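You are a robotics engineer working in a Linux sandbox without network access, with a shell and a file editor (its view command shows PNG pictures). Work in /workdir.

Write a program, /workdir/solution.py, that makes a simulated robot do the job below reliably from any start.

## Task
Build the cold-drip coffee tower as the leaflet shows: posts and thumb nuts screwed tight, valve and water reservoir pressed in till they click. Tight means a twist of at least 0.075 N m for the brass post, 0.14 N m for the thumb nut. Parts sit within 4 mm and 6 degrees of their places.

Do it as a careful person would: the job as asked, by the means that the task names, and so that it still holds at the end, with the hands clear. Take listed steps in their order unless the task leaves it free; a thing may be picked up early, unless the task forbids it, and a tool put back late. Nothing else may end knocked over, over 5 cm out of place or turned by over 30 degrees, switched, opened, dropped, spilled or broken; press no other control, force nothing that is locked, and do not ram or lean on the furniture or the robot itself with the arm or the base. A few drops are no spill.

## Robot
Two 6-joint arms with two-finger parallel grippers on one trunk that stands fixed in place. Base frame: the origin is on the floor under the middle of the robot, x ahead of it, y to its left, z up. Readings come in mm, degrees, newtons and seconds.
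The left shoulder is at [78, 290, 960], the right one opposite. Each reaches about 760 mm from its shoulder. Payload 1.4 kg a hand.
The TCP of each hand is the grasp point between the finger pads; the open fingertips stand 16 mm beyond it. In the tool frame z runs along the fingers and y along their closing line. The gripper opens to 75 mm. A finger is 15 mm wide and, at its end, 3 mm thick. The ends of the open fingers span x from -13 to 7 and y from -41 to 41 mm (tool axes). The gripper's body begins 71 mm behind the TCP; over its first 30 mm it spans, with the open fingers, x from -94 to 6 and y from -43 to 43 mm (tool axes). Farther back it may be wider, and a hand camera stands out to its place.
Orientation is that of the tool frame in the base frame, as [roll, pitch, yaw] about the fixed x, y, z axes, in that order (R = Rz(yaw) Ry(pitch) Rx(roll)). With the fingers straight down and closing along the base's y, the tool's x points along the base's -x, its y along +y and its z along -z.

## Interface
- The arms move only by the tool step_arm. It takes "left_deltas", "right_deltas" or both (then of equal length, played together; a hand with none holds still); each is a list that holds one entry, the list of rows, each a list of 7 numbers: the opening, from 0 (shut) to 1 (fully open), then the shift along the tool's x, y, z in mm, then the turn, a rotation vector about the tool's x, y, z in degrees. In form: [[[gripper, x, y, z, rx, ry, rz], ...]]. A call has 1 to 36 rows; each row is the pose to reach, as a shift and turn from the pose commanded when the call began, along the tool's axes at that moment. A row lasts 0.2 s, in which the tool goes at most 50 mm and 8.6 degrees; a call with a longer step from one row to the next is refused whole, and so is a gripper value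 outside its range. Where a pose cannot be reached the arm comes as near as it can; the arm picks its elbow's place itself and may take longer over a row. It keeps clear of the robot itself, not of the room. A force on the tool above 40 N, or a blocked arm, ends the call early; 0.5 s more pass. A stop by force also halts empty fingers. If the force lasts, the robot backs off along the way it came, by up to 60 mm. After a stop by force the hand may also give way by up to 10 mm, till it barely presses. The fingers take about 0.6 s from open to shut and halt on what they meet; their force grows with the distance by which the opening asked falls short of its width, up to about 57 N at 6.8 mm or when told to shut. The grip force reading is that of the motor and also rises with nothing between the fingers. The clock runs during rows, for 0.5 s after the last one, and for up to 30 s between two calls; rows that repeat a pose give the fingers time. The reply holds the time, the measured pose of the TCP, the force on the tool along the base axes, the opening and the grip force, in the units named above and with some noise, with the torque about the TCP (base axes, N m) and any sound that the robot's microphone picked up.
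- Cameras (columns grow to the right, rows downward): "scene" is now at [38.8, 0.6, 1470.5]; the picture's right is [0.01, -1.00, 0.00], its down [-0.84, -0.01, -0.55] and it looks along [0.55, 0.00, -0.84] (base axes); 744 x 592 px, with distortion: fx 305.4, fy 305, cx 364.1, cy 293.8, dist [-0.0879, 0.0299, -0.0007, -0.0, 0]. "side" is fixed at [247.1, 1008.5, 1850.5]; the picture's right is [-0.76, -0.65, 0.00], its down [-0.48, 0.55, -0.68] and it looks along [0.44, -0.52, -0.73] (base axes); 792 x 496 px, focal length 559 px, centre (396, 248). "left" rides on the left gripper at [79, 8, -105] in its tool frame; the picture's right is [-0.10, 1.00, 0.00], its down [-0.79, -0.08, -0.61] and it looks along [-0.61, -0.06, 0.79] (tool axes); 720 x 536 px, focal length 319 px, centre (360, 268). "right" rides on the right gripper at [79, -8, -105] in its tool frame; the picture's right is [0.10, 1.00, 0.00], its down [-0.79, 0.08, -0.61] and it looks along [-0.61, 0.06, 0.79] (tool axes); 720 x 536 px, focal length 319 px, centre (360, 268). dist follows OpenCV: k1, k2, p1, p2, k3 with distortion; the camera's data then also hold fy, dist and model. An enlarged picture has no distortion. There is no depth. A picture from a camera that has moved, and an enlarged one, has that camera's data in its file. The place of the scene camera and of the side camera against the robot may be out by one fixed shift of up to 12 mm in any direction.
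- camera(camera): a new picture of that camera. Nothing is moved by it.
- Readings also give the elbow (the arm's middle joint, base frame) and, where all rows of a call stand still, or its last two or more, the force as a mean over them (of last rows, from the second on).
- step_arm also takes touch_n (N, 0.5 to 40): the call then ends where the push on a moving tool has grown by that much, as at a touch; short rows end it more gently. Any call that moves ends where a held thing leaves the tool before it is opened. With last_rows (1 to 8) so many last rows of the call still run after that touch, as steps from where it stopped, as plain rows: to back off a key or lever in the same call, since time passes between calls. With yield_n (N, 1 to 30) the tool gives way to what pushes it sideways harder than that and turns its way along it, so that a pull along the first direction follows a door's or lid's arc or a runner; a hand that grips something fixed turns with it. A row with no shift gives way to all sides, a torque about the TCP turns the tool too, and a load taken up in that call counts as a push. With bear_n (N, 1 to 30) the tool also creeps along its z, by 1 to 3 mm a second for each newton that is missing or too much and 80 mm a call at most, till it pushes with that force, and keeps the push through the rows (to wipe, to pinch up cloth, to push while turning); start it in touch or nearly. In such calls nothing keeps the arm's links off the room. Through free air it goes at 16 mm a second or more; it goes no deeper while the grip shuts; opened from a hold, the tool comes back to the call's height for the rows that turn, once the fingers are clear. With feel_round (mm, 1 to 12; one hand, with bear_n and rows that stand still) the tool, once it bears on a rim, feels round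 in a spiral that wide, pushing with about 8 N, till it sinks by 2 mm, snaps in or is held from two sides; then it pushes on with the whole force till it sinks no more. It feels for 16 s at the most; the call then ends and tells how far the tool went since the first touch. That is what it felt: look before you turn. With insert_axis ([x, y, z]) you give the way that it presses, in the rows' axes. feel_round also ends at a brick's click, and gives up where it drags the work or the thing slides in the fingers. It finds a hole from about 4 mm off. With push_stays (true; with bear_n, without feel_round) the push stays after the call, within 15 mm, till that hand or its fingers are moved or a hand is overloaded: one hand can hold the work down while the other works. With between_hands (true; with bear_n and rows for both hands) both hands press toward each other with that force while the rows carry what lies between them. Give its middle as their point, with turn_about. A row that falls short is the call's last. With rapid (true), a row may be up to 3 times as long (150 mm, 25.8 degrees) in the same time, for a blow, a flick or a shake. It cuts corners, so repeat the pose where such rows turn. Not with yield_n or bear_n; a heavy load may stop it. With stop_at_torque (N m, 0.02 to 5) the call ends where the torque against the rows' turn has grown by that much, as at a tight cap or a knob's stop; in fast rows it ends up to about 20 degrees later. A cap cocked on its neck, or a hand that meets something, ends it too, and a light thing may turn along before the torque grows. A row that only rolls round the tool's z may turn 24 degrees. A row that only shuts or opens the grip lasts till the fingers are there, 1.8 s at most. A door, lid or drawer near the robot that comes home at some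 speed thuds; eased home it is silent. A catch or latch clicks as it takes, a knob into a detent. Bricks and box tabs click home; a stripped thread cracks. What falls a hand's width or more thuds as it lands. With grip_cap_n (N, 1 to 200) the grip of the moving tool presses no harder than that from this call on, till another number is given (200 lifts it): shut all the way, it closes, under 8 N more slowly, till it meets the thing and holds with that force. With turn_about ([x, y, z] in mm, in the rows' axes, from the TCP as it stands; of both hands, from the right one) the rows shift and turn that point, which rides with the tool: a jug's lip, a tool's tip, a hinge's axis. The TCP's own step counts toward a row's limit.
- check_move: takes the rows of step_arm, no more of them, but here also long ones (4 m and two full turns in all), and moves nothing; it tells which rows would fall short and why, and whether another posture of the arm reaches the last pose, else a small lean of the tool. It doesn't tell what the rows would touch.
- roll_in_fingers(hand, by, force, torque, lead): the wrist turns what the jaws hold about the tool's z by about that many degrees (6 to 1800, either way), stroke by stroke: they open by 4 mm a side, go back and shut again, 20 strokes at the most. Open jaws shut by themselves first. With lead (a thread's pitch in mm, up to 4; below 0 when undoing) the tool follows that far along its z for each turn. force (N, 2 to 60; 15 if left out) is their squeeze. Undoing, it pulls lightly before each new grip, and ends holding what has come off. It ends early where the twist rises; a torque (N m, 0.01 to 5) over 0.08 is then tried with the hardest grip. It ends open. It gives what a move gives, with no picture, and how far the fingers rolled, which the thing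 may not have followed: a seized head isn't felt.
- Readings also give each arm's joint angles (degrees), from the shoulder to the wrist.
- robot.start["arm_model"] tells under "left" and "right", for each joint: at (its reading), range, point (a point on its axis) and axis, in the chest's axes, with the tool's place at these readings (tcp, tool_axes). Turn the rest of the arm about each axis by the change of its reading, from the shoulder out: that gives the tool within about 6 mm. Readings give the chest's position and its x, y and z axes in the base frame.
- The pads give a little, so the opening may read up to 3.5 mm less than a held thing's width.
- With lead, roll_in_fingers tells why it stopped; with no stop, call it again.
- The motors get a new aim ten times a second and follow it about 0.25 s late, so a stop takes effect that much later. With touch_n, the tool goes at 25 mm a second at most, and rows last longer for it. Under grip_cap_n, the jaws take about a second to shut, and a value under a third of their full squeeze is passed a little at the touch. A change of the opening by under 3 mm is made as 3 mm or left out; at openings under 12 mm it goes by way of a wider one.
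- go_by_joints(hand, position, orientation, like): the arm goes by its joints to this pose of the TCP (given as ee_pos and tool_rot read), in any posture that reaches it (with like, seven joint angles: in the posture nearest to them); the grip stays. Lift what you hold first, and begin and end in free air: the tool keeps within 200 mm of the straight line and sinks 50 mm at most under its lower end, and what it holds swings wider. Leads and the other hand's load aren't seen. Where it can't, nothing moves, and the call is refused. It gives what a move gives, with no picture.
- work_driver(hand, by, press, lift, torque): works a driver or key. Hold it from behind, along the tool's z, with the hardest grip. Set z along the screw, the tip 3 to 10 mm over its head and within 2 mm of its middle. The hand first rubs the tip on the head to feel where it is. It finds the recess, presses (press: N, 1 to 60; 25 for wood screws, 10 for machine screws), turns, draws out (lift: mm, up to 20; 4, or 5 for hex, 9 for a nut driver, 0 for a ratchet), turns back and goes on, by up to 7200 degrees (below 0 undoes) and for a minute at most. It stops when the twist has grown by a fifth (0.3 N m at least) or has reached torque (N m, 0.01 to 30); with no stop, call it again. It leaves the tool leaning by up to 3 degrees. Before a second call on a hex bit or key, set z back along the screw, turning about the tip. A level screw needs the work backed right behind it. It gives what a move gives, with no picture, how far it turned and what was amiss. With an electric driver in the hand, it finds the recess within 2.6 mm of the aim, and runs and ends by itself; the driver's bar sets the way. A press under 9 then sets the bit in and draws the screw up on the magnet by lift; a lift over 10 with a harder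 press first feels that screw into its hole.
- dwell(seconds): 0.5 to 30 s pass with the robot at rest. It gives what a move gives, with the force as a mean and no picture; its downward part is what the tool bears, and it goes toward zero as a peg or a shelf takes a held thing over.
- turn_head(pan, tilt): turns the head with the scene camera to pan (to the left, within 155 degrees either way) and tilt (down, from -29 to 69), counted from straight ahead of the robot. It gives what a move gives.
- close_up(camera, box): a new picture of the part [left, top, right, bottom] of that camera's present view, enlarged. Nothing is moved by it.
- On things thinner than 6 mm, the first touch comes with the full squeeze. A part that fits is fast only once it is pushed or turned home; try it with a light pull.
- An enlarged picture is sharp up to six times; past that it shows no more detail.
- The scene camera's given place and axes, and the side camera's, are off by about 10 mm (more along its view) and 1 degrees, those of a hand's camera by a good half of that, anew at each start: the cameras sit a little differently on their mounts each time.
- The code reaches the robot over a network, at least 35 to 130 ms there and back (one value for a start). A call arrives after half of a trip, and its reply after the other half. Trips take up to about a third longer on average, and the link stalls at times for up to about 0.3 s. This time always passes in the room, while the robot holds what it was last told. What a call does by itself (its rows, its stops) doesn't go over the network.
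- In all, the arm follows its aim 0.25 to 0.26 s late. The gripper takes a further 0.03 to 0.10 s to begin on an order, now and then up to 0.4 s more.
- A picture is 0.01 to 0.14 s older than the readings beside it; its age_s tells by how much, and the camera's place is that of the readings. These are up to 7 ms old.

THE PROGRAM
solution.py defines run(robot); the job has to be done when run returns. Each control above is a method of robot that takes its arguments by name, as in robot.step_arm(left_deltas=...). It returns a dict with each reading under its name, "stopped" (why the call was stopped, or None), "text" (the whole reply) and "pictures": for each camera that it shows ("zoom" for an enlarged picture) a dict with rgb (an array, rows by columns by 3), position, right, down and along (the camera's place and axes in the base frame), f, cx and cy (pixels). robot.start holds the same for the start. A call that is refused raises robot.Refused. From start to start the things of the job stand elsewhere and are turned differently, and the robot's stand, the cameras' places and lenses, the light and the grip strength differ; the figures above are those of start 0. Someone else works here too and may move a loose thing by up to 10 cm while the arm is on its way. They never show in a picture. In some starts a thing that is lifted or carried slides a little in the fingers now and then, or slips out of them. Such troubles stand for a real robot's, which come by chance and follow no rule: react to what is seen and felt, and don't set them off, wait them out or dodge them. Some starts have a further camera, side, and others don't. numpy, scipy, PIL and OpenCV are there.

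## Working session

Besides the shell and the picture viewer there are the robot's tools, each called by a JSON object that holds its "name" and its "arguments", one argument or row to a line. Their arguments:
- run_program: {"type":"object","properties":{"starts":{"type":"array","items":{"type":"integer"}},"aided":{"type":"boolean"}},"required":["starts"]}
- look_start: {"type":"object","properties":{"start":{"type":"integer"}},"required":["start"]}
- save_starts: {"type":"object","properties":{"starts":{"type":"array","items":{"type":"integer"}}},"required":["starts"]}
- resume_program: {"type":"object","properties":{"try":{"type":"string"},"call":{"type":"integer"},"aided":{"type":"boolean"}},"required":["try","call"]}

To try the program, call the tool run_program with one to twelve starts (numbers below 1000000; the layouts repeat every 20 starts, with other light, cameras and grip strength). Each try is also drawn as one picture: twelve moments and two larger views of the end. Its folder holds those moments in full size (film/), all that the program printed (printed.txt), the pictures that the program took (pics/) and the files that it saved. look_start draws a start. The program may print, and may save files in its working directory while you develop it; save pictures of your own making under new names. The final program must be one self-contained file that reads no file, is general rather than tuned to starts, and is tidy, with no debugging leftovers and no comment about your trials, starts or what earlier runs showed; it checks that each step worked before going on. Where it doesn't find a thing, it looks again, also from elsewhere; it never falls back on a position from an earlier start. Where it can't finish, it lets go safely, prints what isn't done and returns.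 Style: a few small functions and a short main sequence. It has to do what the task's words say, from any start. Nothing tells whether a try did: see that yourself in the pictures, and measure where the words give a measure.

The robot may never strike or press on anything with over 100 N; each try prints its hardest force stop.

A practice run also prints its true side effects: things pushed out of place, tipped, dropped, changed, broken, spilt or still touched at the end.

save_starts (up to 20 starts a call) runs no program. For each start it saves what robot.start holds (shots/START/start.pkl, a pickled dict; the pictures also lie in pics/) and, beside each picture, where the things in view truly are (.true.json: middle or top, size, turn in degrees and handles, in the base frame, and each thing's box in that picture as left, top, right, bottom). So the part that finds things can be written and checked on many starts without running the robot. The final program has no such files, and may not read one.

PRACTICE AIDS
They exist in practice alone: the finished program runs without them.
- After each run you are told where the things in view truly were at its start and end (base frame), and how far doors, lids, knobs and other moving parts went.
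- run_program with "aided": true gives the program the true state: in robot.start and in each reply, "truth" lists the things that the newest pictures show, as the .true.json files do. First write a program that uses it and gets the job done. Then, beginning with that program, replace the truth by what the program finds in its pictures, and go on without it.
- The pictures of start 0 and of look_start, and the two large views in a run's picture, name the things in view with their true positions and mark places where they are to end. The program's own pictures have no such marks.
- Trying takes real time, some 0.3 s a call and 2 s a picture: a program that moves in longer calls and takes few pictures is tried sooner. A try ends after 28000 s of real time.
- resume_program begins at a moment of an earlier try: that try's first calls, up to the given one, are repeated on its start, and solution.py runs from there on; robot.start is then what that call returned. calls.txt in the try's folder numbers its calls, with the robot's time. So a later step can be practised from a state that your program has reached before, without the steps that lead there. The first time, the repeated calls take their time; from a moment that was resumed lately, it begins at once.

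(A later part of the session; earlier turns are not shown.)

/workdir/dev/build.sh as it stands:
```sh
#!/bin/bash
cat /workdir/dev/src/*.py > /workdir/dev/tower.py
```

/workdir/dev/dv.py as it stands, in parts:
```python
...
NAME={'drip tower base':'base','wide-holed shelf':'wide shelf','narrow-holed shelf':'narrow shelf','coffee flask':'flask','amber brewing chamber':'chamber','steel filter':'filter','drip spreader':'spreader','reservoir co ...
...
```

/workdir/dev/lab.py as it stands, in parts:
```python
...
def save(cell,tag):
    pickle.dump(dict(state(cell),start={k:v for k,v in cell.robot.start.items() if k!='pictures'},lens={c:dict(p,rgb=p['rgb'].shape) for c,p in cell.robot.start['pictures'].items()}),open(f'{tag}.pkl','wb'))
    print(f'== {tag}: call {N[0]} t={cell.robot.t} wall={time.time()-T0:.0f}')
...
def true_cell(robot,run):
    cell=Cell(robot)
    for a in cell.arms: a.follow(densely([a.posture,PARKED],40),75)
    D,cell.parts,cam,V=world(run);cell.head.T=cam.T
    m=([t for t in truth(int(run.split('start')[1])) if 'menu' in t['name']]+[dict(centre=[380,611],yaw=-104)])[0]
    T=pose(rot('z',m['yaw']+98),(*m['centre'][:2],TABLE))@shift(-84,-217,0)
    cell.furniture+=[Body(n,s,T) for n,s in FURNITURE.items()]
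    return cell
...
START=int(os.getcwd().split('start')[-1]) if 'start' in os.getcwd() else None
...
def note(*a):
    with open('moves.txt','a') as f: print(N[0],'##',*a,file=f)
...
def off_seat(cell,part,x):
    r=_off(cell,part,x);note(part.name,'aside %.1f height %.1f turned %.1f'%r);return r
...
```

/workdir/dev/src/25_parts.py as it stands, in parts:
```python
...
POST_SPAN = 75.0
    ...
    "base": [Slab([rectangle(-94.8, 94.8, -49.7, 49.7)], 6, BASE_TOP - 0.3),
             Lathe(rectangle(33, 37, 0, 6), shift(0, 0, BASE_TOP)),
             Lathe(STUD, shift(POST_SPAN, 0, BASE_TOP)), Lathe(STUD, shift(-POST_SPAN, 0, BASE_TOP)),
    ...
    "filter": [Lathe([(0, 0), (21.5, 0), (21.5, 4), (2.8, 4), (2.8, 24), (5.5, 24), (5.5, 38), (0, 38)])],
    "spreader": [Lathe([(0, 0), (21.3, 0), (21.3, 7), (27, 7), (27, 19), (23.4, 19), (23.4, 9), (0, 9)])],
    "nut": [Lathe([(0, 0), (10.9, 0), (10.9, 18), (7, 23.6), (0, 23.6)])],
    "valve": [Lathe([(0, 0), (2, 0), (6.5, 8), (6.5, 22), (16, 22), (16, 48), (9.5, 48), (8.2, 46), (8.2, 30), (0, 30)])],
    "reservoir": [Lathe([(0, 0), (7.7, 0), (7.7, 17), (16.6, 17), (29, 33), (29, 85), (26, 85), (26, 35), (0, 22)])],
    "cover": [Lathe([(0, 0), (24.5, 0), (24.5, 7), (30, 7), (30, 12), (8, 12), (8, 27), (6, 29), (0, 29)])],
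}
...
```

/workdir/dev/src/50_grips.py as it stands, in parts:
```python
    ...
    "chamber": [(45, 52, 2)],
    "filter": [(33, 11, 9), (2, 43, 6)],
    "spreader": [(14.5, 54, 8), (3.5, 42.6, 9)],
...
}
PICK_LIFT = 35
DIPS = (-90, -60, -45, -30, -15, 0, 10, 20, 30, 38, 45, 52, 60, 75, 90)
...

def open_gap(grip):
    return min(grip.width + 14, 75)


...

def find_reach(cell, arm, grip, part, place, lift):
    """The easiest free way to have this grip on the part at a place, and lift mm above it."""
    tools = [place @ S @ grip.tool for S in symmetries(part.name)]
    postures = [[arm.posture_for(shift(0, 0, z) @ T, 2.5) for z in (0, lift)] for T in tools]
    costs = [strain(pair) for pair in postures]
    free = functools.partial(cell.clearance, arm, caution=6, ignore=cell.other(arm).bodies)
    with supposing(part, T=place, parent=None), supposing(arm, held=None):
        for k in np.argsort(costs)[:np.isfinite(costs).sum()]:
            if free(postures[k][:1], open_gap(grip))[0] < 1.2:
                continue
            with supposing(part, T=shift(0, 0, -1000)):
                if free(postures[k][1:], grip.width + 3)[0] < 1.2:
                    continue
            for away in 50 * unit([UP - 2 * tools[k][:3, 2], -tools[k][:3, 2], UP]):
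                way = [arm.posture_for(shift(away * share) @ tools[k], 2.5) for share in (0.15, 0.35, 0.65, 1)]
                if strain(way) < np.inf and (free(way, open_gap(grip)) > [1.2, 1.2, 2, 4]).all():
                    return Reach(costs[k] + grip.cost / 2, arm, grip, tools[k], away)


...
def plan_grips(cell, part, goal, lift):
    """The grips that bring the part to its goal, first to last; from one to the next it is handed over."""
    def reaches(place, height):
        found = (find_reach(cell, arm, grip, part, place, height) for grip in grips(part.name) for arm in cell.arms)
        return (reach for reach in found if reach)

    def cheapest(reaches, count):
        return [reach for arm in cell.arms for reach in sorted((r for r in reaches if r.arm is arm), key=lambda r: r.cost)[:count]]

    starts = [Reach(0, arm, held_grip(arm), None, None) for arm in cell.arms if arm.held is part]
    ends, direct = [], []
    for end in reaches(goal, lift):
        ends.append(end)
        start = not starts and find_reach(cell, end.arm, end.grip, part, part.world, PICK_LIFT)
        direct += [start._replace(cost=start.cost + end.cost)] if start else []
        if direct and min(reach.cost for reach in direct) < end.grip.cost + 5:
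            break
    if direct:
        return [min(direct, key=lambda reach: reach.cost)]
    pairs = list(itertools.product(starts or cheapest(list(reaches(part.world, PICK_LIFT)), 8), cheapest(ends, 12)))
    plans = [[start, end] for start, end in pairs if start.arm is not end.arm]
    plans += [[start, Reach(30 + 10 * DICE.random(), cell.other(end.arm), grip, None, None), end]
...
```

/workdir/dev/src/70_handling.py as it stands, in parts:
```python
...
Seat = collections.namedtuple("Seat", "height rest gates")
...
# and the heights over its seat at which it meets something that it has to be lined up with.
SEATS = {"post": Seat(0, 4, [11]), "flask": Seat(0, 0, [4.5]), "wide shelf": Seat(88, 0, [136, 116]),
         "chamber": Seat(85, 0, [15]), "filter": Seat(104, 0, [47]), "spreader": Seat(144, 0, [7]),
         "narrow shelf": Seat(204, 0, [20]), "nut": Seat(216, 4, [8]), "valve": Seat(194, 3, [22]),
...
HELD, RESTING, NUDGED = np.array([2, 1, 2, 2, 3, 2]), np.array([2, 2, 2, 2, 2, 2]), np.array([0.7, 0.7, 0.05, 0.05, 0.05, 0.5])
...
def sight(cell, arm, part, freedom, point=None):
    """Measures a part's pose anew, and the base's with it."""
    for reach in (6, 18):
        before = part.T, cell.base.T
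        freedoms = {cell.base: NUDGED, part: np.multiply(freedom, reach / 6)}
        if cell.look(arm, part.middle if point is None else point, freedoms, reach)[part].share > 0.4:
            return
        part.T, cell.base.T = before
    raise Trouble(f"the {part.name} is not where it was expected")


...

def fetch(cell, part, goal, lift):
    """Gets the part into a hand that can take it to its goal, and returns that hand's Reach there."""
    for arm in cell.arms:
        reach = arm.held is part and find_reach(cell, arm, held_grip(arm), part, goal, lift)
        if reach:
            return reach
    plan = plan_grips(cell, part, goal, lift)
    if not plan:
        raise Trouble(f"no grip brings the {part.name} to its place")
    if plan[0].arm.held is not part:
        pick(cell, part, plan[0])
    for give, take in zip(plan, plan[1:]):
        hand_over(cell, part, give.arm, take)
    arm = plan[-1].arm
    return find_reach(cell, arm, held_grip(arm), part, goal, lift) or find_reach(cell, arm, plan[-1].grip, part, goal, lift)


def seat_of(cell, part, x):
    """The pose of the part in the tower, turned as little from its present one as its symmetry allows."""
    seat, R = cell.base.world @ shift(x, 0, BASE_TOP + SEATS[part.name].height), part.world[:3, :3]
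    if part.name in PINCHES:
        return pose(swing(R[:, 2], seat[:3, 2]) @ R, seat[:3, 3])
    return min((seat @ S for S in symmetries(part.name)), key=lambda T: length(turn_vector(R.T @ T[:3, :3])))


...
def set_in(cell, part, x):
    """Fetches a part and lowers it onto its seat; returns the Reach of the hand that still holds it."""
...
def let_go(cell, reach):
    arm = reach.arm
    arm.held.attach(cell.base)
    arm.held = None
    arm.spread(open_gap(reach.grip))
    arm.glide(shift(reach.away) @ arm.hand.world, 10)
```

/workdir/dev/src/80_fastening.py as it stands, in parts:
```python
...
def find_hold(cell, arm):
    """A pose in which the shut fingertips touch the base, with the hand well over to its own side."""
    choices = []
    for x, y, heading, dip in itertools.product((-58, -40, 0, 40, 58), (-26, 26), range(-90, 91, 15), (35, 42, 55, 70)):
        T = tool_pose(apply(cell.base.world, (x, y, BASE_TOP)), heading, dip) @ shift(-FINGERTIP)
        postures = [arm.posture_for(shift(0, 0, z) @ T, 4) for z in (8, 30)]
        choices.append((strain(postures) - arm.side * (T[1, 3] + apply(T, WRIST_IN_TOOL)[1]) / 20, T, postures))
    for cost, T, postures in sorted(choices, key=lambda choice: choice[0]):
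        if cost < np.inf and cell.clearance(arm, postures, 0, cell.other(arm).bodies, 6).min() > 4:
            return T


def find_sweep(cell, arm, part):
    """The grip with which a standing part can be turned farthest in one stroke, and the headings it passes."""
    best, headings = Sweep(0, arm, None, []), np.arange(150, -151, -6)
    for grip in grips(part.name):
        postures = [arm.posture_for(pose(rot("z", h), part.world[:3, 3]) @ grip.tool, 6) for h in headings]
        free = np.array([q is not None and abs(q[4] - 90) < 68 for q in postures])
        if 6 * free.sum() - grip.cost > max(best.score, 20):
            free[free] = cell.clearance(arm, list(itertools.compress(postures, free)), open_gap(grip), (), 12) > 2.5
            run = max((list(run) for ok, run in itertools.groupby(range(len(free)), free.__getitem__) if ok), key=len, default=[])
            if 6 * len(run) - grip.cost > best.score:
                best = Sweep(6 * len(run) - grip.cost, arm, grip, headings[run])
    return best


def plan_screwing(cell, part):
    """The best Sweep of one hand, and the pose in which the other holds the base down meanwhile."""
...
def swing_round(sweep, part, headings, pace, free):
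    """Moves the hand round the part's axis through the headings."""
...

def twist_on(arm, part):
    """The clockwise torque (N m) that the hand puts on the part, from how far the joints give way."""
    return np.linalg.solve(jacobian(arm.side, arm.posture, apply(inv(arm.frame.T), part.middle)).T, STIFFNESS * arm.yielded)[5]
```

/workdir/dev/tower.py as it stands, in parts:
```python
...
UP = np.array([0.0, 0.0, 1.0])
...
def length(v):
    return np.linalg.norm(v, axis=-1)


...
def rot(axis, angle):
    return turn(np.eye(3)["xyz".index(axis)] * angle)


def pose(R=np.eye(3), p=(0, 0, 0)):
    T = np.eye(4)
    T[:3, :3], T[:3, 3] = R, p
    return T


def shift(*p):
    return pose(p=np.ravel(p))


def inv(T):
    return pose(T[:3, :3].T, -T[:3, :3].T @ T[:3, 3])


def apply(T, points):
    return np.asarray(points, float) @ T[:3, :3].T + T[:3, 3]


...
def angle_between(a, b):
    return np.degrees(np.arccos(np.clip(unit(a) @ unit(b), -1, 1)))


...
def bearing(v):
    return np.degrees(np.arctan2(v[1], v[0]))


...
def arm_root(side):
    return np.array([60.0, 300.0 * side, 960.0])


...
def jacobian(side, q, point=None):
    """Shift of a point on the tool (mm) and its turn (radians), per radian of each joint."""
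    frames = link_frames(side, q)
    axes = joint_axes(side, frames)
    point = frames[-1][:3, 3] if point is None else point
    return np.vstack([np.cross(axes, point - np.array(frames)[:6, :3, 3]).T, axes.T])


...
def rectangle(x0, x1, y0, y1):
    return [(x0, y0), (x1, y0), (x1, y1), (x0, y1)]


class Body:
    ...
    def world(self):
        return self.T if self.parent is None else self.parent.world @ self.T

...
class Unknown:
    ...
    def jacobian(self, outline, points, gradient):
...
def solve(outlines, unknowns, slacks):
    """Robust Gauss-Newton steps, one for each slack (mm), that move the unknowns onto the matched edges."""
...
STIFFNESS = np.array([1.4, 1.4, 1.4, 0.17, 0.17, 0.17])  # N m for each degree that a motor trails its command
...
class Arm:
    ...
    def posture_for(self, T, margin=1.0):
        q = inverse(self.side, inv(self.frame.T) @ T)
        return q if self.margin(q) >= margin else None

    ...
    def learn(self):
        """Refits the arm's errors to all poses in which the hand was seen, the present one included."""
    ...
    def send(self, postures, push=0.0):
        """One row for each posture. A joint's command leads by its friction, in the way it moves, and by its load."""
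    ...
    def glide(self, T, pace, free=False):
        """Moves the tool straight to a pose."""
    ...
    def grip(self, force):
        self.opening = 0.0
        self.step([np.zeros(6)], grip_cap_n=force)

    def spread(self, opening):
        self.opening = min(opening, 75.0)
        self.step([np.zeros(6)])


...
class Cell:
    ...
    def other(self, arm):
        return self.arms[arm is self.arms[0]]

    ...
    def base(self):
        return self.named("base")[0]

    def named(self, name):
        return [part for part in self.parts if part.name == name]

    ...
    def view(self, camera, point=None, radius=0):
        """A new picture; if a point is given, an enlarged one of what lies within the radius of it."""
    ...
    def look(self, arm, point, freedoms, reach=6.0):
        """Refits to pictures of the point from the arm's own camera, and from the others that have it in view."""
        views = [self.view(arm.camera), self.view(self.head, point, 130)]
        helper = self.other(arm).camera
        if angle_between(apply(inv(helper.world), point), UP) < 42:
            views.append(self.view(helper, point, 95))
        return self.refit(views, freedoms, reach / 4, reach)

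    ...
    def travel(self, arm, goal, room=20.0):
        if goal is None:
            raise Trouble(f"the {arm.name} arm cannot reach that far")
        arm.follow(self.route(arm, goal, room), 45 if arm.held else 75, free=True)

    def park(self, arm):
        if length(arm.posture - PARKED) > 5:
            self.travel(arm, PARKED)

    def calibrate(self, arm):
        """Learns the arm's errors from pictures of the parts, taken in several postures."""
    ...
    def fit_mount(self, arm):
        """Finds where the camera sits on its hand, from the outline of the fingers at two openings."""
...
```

```bash
cd /workdir/dev; export OMP_NUM_THREADS=1 OPENBLAS_NUM_THREADS=1
python - <<'E'
s=open('src/25_parts.py').read()
s=s.replace("rectangle(33, 37, 0, 6)","rectangle(33.2, 37.7, 0, 5.8)").replace("(10.9, 18), (7, 23.6), (0, 23.6)","(10.9, 17.6), (7.2, 23.1), (0, 23.1)").replace("(24.5, 0), (24.5, 7)","(25, 0), (25, 7)").replace("(21.3, 0), (21.3, 7)","(21.6, 0), (21.6, 7)")
open('src/25_parts.py','w').write(s)
s=open('src/50_grips.py').read()
s=s.replace('"filter": [(33, 11, 9), (2, 43, 6)]','"filter": [(34, 11, 9), (38, 11, 8), (2, 43, 6)]')
s=s.replace("def open_gap(grip):\n    return min(grip.width + 14, 75)","def open_gap(grip, spare=14):\n    return min(grip.width + spare, 75)")
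s=s.replace("def find_reach(cell, arm, grip, part, place, lift):","def find_reach(cell, arm, grip, part, place, lift, spare):")
s=s.replace("free(postures[k][:1], open_gap(grip))","free(postures[k][:1], open_gap(grip, spare))").replace("free(way, open_gap(grip))","free(way, open_gap(grip, spare))")
s=s.replace("def reaches(place, height):\n        found = (find_reach(cell, arm, grip, part, place, height)","def reaches(*where):\n        found = (find_reach(cell, arm, grip, part, *where)")
s=s.replace("reaches(goal, lift)","reaches(goal, lift, RELEASE)").replace("part.world, PICK_LIFT)","part.world, PICK_LIFT, 14)").replace("PICK_LIFT = 35","PICK_LIFT, RELEASE = 35, 8")
open('src/50_grips.py','w').write(s)
s=open('src/70_handling.py').read()
s=s.replace("part, goal, lift)","part, goal, lift, RELEASE)").replace("def fetch(cell, part, goal, lift, RELEASE)","def fetch(cell, part, goal, lift)").replace("plan_grips(cell, part, goal, lift, RELEASE)","plan_grips(cell, part, goal, lift)")
s=s.replace("arm.spread(open_gap(reach.grip))\n    arm.glide(shift(reach.away)","arm.spread(open_gap(reach.grip, RELEASE))\n    arm.glide(shift(reach.away)")
s=s.replace("Seat(104, 0, [47])","Seat(104, 5, [47])").replace("[4.5]","[6]").replace("Seat(0, 4, [11])","Seat(0, 4, [11.5])")
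s=s.replace('''        if cell.look(arm, part.middle if point is None else point, freedoms, reach)[part].share > 0.4:
''','''        match = cell.look(arm, part.middle if point is None else point, freedoms, reach)[part]
        if match.share > 0.4 or match.points < 20:
''')
open('src/70_handling.py','w').write(s)
s=open('src/80_fastening.py').read()
s=s.replace("(-58, -40, 0, 40, 58), (-26, 26)","(-58, -35, 0, 35, 58), (-34, 34)").replace("cell.other(arm).bodies, 6).min() > 4","cell.other(arm).bodies, 13).min() > 4")
s=s.replace("abs(q[4] - 90) < 68","abs(q[4] - 90) < 68 and q[2] > 38")
s=s[:s.index("def twist_on")]+'''def twist_on(arm, part):
    """The clockwise torque (N m) that the hand puts on the part, from how far the joints give way sideways."""
    J = jacobian(arm.side, arm.posture, apply(inv(arm.frame.T), part.middle))
    return np.linalg.solve(J.T, STIFFNESS * arm.yielded * [1, 0, 0, 0, 1, 1])[5]


def hold_down(cell, arm, hold):
    """Presses the base onto the table with the shut fingertips."""
    arm.opening = 0.0
    cell.travel(arm, arm.posture_for(shift(0, 0, 30) @ hold))
    sight(cell, arm, cell.base, NUDGED)
    arm.glide(shift(0, 0, 5) @ hold, 10, free=True)
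    arm.glide(hold, 4)
    arm.send([arm.posture] * 6, push=12)


def take_hold(cell, sweep, part):
    """Puts the open fingers round the part and tries the stroke, to learn the arm's errors along it."""
    arm, headings, middle = sweep.arm, sweep.headings, len(sweep.headings) // 2
    arm.opening = open_gap(sweep.grip)
    tool = pose(rot("z", headings[middle]), part.world[:3, 3]) @ sweep.grip.tool
    cell.travel(arm, arm.posture_for(tool @ shift(0, 0, -50)))
    sight(cell, arm, part, NUDGED / 4)
    arm.glide(tool, 12, free=True)
    for leg in (headings[middle:], headings[middle:][::-1], headings[:middle][::-1]):
        swing_round(sweep, part, leg, 60, True)
        sight(cell, arm, part, NUDGED / 4)
        arm.learn()


def stroke(sweep, part):
    """Turns the part clockwise by one sweep and swings back; returns the twist felt where the wrist is straightest."""
    arm, headings = sweep.arm, sweep.headings
    straight = max(3, np.abs(headings - bearing(part.middle - arm_root(arm.side))).argmin())
    arm.grip(200)
    swing_round(sweep, part, headings[:straight + 1], 60, False)
    twist = twist_on(arm, part)
    swing_round(sweep, part, headings[straight:], 60, False)
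    arm.spread(open_gap(sweep.grip))
    swing_round(sweep, part, headings[::-1], 100, True)
    return twist


def screw(cell, part, x):
    """Screws a part down stroke by stroke, till the fingers slip on it at more than the twist asked for."""
    sweep, hold = plan_screwing(cell, part)
    arm, helper = sweep.arm, cell.other(sweep.arm)
    hold_down(cell, helper, hold)
    take_hold(cell, sweep, part)
    twists = []
    while len(twists) * np.ptp(sweep.headings) < 360 * (5 if part.name == "post" else 7):
        twists.append(stroke(sweep, part))
    part.T = inv(cell.base.world) @ seat_of(cell, part, x)
    swing_round(sweep, part, sweep.headings[:len(sweep.headings) // 2], 60, True)
    arm.glide(arm.hand.world @ shift(0, 0, -50), 15)
    helper.send([helper.posture] * 5)
    helper.glide(shift(0, 0, 30) @ helper.hand.world, 10)


def press_home(cell, arm, x):
    """Presses the held part straight down, harder and harder, till it clicks."""
    arm.grip(45)
    q = arm.posture_for(seat_of(cell, arm.held, x) @ inv(arm.held.T), -1)
    for push in (8, 14, 20, 26, 31):
        reply = arm.send([q] * 4, push)
        print(push, off_seat(cell, arm.held, x), [line for line in reply["text"].splitlines() if "click" in line or "sound" in line])
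        if "click" in reply["text"]:
            break
    arm.send([q] * 8)


'''
open('src/80_fastening.py','w').write(s)
E
cat > src/90_main.py <<'E'
# ---------------------------------------------------------------- the job

# The leaflet's steps: each part, and where along the base it goes.
STEPS = [("post", -POST_SPAN), ("post", POST_SPAN), ("flask", 0), ("wide shelf", 0), ("chamber", 0), ("filter", 0),
         ("spreader", 0), ("narrow shelf", 0), ("nut", -POST_SPAN), ("nut", POST_SPAN), ("valve", 0), ("reservoir", 0),
         ("cover", 0)]


def mount(cell, part, x):
    reach = set_in(cell, part, x)
    if part.name in ("valve", "reservoir"):
        press_home(cell, reach.arm, x)
    let_go(cell, reach)
    sight(cell, reach.arm, part, RESTING, part.world[:3, 3] + 20 * UP)
    print(part.name, np.round(off_seat(cell, part, x), 1))
    for arm in (cell.other(reach.arm), reach.arm):
        cell.park(arm)
    if part.name in ("post", "nut"):
        screw(cell, part, x)
        for arm in cell.arms:
            cell.park(arm)
E
./build.sh; cat >> lab.py <<'E'
_stroke=tower.stroke
def stroke(sw,p):
    t=_stroke(sw,p);note('twist %.2f'%t,np.ptp(sw.headings),sw.grip.width,*(truth_of(CELL[0],p) if WATCH else ()));return t
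tower.stroke=stroke;CELL=[];WATCH=[]
def truth_of(cell,p):
    cell.view(cell.head,p.middle,130)
    t=min((t for t in cell.robot.truth or [] if NAME.get(t['name'])==p.name),key=lambda t:length(t['centre']-p.middle),default=None)
    return (t['centre'],t['yaw'],t['tilt']) if t else ()
_plan=tower.plan_grips
def plan_grips(cell,p,*a):
    t=time.process_time();plan=_plan(cell,p,*a)
    note('PLAN',p.name,'%.1fs'%(time.process_time()-t),plan and [(r.arm.name,round(r.cost),r.grip.width,round(r.grip.tool[2,3]),round(angle_between(r.grip.tool[:3,2],UP)-90)) for r in plan]);return plan
tower.plan_grips=plan_grips
E
cat > exp1.py <<'E'
from lab import *
@guarded
def run(robot):
    cell=true_cell(robot,f'006_start{START}');CELL.append(cell)
    for a in cell.arms: cell.fit_mount(a);cell.calibrate(a);cell.park(a)
    for k,(n,x) in enumerate(STEPS):
        save(cell,f's{k}');WATCH[:]=[1]*(n=='nut')
        mount(cell,next(p for p in cell.named(n) if p.parent is None),x)
E
```

```text
(no output)
```

{"name": "run_program", "arguments": {
  "starts": [1,10,13],
  "aided": true
}}

```text
start 1: the program ran to its end; ended at 613 s after 343 calls; force stops 0; side effects: dt flask is still touched; picture: runs/019_start1/film.png
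truly, at the start (base frame, mm): drip tower base middle [531.0, 13.0, 755.0], turned -94.0 degrees; wide-holed shelf middle [425.0, 25.0, 746.0], turned -93.0 degrees; narrow-holed shelf middle [312.0, 40.0, 746.0], turned -107.0 degrees; coffee flask middle [484.0, 310.0, 777.0], turned 1.0 degrees; amber brewing chamber middle [358.0, 214.0, 773.0], turned 158.0 degrees; steel filter middle [270.0, -121.0, 759.0], turned 68.0 degrees; drip spreader middle [548.0, 205.0, 749.0], turned 18.0 degrees; reservoir cover middle [345.0, 306.0, 754.0], turned -22.0 degrees; brass post middle [529.0, -246.0, 876.0], turned -96.0 degrees; thumb nut middle [455.0, -228.0, 776.0], turned -96.0 degrees; brass post middle [522.0, -310.0, 876.0], turned -96.0 degrees; thumb nut middle [448.0, -293.0, 776.0], turned -96.0 degrees; drip valve middle [342.0, -115.0, 756.0], turned -46.0 degrees; water reservoir middle [528.0, -155.0, 792.0], turned -96.0 degrees; parts block middle [496.0, -222.0, 757.0], turned -96.0 degrees
truly, at the end (base frame, mm): drip tower base middle [531.0, 13.0, 755.0], turned -94.0 degrees; wide-holed shelf middle [425.0, 25.0, 746.0], turned -93.0 degrees; narrow-holed shelf middle [312.0, 40.0, 746.0], turned -107.0 degrees; coffee flask middle [486.0, 309.0, 813.0], turned 1.0 degrees; amber brewing chamber middle [358.0, 214.0, 773.0], turned 158.0 degrees; steel filter middle [270.0, -121.0, 759.0], turned 68.0 degrees; drip spreader middle [548.0, 205.0, 749.0], turned 18.0 degrees; reservoir cover middle [345.0, 306.0, 754.0], turned -22.0 degrees; brass post middle [537.0, 88.0, 872.0], turned -56.0 degrees; thumb nut middle [455.0, -228.0, 776.0], turned -96.0 degrees; brass post middle [525.0, -62.0, 872.0], turned -67.0 degrees; thumb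 nut middle [448.0, -293.0, 776.0], turned -96.0 degrees; drip valve middle [342.0, -115.0, 756.0], turned -46.0 degrees; water reservoir middle [528.0, -155.0, 792.0], turned -96.0 degrees; leaflet middle [747.0, 137.0, 873.0], turned -98.0 degrees; menu stand middle [380.0, 611.0, 1006.0], turned -104.0 degrees
truly, parts that move: till key seven slides from 0 (shut) to 4 (open) mm: -0 at the start, -0 to -0 on the way, -0 at the end
== s0: call 36 t=61.5 wall=65
post [0.1 6.5 0.1]
== s1: call 187 t=330.1 wall=415
post [0.2 4.4 0.2]
== s2: call 333 t=589.9 wall=755
ost recent call last):
  File "/workdir/dev/lab.py", line 70, in run
    try: f(Spy(robot))
         ~^^^^^^^^^^^^
  File "/workdir/dev/exp1.py", line 8, in run
    mount(cell,next(p for p in cell.named(n) if p.parent is None),x)
    ~~~~~^^^^^^^^^^^^^^^^^^^^^^^^^^^^^^^^^^^^^^^^^^^^^^^^^^^^^^^^^^^
  File "/workdir/dev/tower.py", line 1461, in mount
    reach = set_in(cell, part, x)
  File "/workdir/dev/tower.py", line 1309, in set_in
    cell.travel(arm, arm.posture_for(shift(0, 0, lift) @ reach.tool))
    ~~~~~~~~~~~^^^^^^^^^^^^^^^^^^^^^^^^^^^^^^^^^^^^^^^^^^^^^^^^^^^^^^
  File "/workdir/dev/tower.py", line 951, in travel
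    arm.follow(self.route(arm, goal, room), 45 if arm.held else 75, free=True)
               ~~~~~~~~~~^^^^^^^^^^^^^^^^^
  File "/workdir/dev/tower.py", line 946, in route
    raise NoWay(f"no free way for the {arm.name} arm")
tower.NoWay: no free way for the left arm

start 10: the program ran to its end; ended at 617 s after 382 calls; force stops 0; side effects: none; picture: runs/019_start10/film.png
truly, at the start (base frame, mm): drip tower base middle [640.0, -126.0, 755.0], turned -103.0 degrees; wide-holed shelf middle [502.0, -95.0, 746.0], turned -87.0 degrees; narrow-holed shelf middle [391.0, -98.0, 746.0], turned 80.0 degrees; coffee flask middle [698.0, 104.0, 777.0], turned -93.0 degrees; amber brewing chamber middle [576.0, 163.0, 773.0], turned 67.0 degrees; steel filter middle [431.0, -290.0, 759.0], turned -96.0 degrees; drip spreader middle [485.0, 62.0, 749.0], turned 157.0 degrees; reservoir cover middle [408.0, 124.0, 754.0], turned 0.0 degrees; brass post middle [573.0, -420.0, 876.0], turned -92.0 degrees; thumb nut middle [499.0, -407.0, 776.0], turned -92.0 degrees; brass post middle [571.0, -484.0, 876.0], turned -92.0 degrees; thumb nut middle [496.0, -472.0, 776.0], turned -92.0 degrees; drip valve middle [362.0, -293.0, 756.0], turned 31.0 degrees; water reservoir middle [513.0, -235.0, 769.0], turned -99.0 degrees; menu stand middle [507.0, 449.0, 1006.0], turned -108.0 degrees; parts block middle [539.0, -398.0, 757.0], turned -92.0 degrees
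truly, at the end (base frame, mm): drip tower base middle [640.0, -125.0, 755.0], turned -102.0 degrees; wide-holed shelf middle [502.0, -95.0, 746.0], turned -87.0 degrees; narrow-holed shelf middle [391.0, -98.0, 746.0], turned 80.0 degrees; coffee flask middle [698.0, 104.0, 777.0], turned -93.0 degrees; amber brewing chamber middle [576.0, 163.0, 773.0], turned 67.0 degrees; steel filter middle [431.0, -290.0, 759.0], turned -96.0 degrees; drip spreader middle [485.0, 62.0, 749.0], turned 157.0 degrees; reservoir cover middle [408.0, 124.0, 754.0], turned 0.0 degrees; brass post middle [656.0, -52.0, 872.0], turned -63.0 degrees; thumb nut middle [499.0, -407.0, 776.0], turned -92.0 degrees; brass post middle [623.0, -199.0, 872.0], turned -62.0 degrees; thumb nut middle [496.0, -472.0, 776.0], turned -92.0 degrees; drip valve middle [362.0, -293.0, 756.0], turned 31.0 degrees; water reservoir middle [513.0, -235.0, 769.0], turned -99.0 degrees
== s0: call 36 t=60.7 wall=65
post [0.3 6.5 0.1]
== s1: call 243 t=373.2 wall=463
post [0.1 6.3 0. ]
== s2: call 382 t=617.4 wall=789
Traceback (most recent call last):
  File "/workdir/dev/lab.py", line 70, in run
    try: f(Spy(robot))
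         ~^^^^^^^^^^^^
  File "/workdir/dev/exp1.py", line 8, in run
    mount(cell,next(p for p in cell.named(n) if p.parent is None),x)
    ~~~~~^^^^^^^^^^^^^^^^^^^^^^^^^^^^^^^^^^^^^^^^^^^^^^^^^^^^^^^^^^^
  File "/workdir/dev/tower.py", line 1461, in mount
    reach = set_in(cell, part, x)
  File "/workdir/dev/tower.py", line 1307, in set_in
    reach = fetch(cell, part, shift(0, 0, seat.rest) @ seat_of(cell, part, x), lift)
  File "/workdir/dev/tower.py", line 1256, in fetch
    raise Trouble(f"no grip brings the {part.name} to its place")
tower.Trouble: no grip brings the flask to its place

start 13: the program ran to its end; ended at 884 s after 559 calls; force stops 0; side effects: none; picture: runs/019_start13/film.png
truly, at the start (base frame, mm): drip tower base middle [662.0, -70.0, 755.0], turned -94.0 degrees; wide-holed shelf middle [549.0, -66.0, 746.0], turned -94.0 degrees; narrow-holed shelf middle [436.0, -28.0, 746.0], turned 83.0 degrees; coffee flask middle [494.0, 214.0, 777.0], turned 16.0 degrees; amber brewing chamber middle [542.0, 93.0, 773.0], turned -98.0 degrees; steel filter middle [441.0, -201.0, 759.0], turned 112.0 degrees; drip spreader middle [450.0, 109.0, 749.0], turned 80.0 degrees; reservoir cover middle [589.0, 177.0, 754.0], turned -71.0 degrees; brass post middle [604.0, -310.0, 876.0], turned -89.0 degrees; thumb nut middle [529.0, -301.0, 776.0], turned -89.0 degrees; brass post middle [605.0, -375.0, 876.0], turned -89.0 degrees; thumb nut middle [530.0, -366.0, 776.0], turned -89.0 degrees; drip valve middle [366.0, -211.0, 756.0], turned -77.0 degrees; water reservoir middle [593.0, -220.0, 792.0], turned -89.0 degrees; menu stand middle [468.0, 520.0, 1006.0], turned -102.0 degrees; parts block middle [569.0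, -290.0, 757.0], turned -89.0 degrees
truly, at the end (base frame, mm): drip tower base middle [661.0, -71.0, 755.0], turned -96.0 degrees; wide-holed shelf middle [661.0, -70.0, 856.0], turned -96.0 degrees; narrow-holed shelf middle [436.0, -28.0, 746.0], turned 83.0 degrees; coffee flask middle [661.0, -71.0, 797.0], turned -21.0 degrees; amber brewing chamber middle [662.0, -70.0, 879.0], turned -117.0 degrees; steel filter middle [441.0, -201.0, 759.0], turned 112.0 degrees; drip spreader middle [450.0, 109.0, 749.0], turned 80.0 degrees; reservoir cover middle [589.0, 177.0, 754.0], turned -71.0 degrees; brass post middle [668.0, 4.0, 872.0], turned -61.0 degrees; thumb nut middle [529.0, -301.0, 776.0], turned -89.0 degrees; brass post middle [654.0, -145.0, 872.0], turned -69.0 degrees; thumb nut middle [530.0, -366.0, 776.0], turned -89.0 degrees; drip valve middle [366.0, -211.0, 756.0], turned -77.0 degrees; water reservoir middle [593.0, -220.0, 792.0], turned -89.0 degrees; menu stand middle [468.0, 520.0, 1006.0], turned -102.0 degrees
== s0: call 36 t=63.5 wall=67
post [0.3 6.4 0. ]
== s1: call 208 t=350.5 wall=426
post [0.3 6.2 0.1]
== s2: call 380 t=637.9 wall=803
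flask [0.4 0.2 0.8]
== s3: call 413 t=706.6 wall=885
wide shelf [0.4 2.3 0.2]
== s4: call 523 t=832.2 wall=1059
chamber [1.4 1.4 0.3]
== s5: call 559 t=883.8 wall=1122
Traceback (most recent call last):
  File "/workdir/dev/lab.py", line 70, in run
    try: f(Spy(robot))
         ~^^^^^^^^^^^^
  File "/workdir/dev/exp1.py", line 8, in run
    mount(cell,next(p for p in cell.named(n) if p.parent is None),x)
    ~~~~~^^^^^^^^^^^^^^^^^^^^^^^^^^^^^^^^^^^^^^^^^^^^^^^^^^^^^^^^^^^
  File "/workdir/dev/tower.py", line 1461, in mount
    reach = set_in(cell, part, x)
  File "/workdir/dev/tower.py", line 1307, in set_in
    reach = fetch(cell, part, shift(0, 0, seat.rest) @ seat_of(cell, part, x), lift)
  File "/workdir/dev/tower.py", line 1256, in fetch
    raise Trouble(f"no grip brings the {part.name} to its place")
tower.Trouble: no grip brings the filter to its place
```

```bash
cd /workdir; ls; ls dev dev/src; wc -l dev/src/*.py; ls runs | tail -8
```

```text
dev
pics
runs
shots
solution.py
start0
dev:
__pycache__
ba.py
build.sh
cal_006_start1.pkl
cal_006_start10.pkl
cal_006_start13.pkl
collect.py
dv.py
errs.pkl
exp1.py
kin.py
kin0.py
lab.py
mv.sh
src
t1.py
t10.py
t11.py
t12.py
t13.py
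t14.py
t15.py
t16.py
t17.py
t18.py
t19.py
t2.py
t20.py
t21.py
t22.py
t23.py
t24.py
t25.py
t26.py
t3.py
t4.py
t5.py
t6.py
t7.py
t8.py
t9.py
tile.py
tower.py
truths.py

dev/src:
10_geometry.py
20_solids.py
25_parts.py
30_vision.py
40_arm.py
45_cell.py
50_grips.py
70_handling.py
80_fastening.py
90_main.py
  171 dev/src/10_geometry.py
  214 dev/src/20_solids.py
   70 dev/src/25_parts.py
  185 dev/src/30_vision.py
  209 dev/src/40_arm.py
  133 dev/src/45_cell.py
  171 dev/src/50_grips.py
  174 dev/src/70_handling.py
  124 dev/src/80_fastening.py
   21 dev/src/90_main.py
 1472 total
016_start10
016_start13
017_start1
017_start10
018_start1
019_start1
019_start10
019_start13
```

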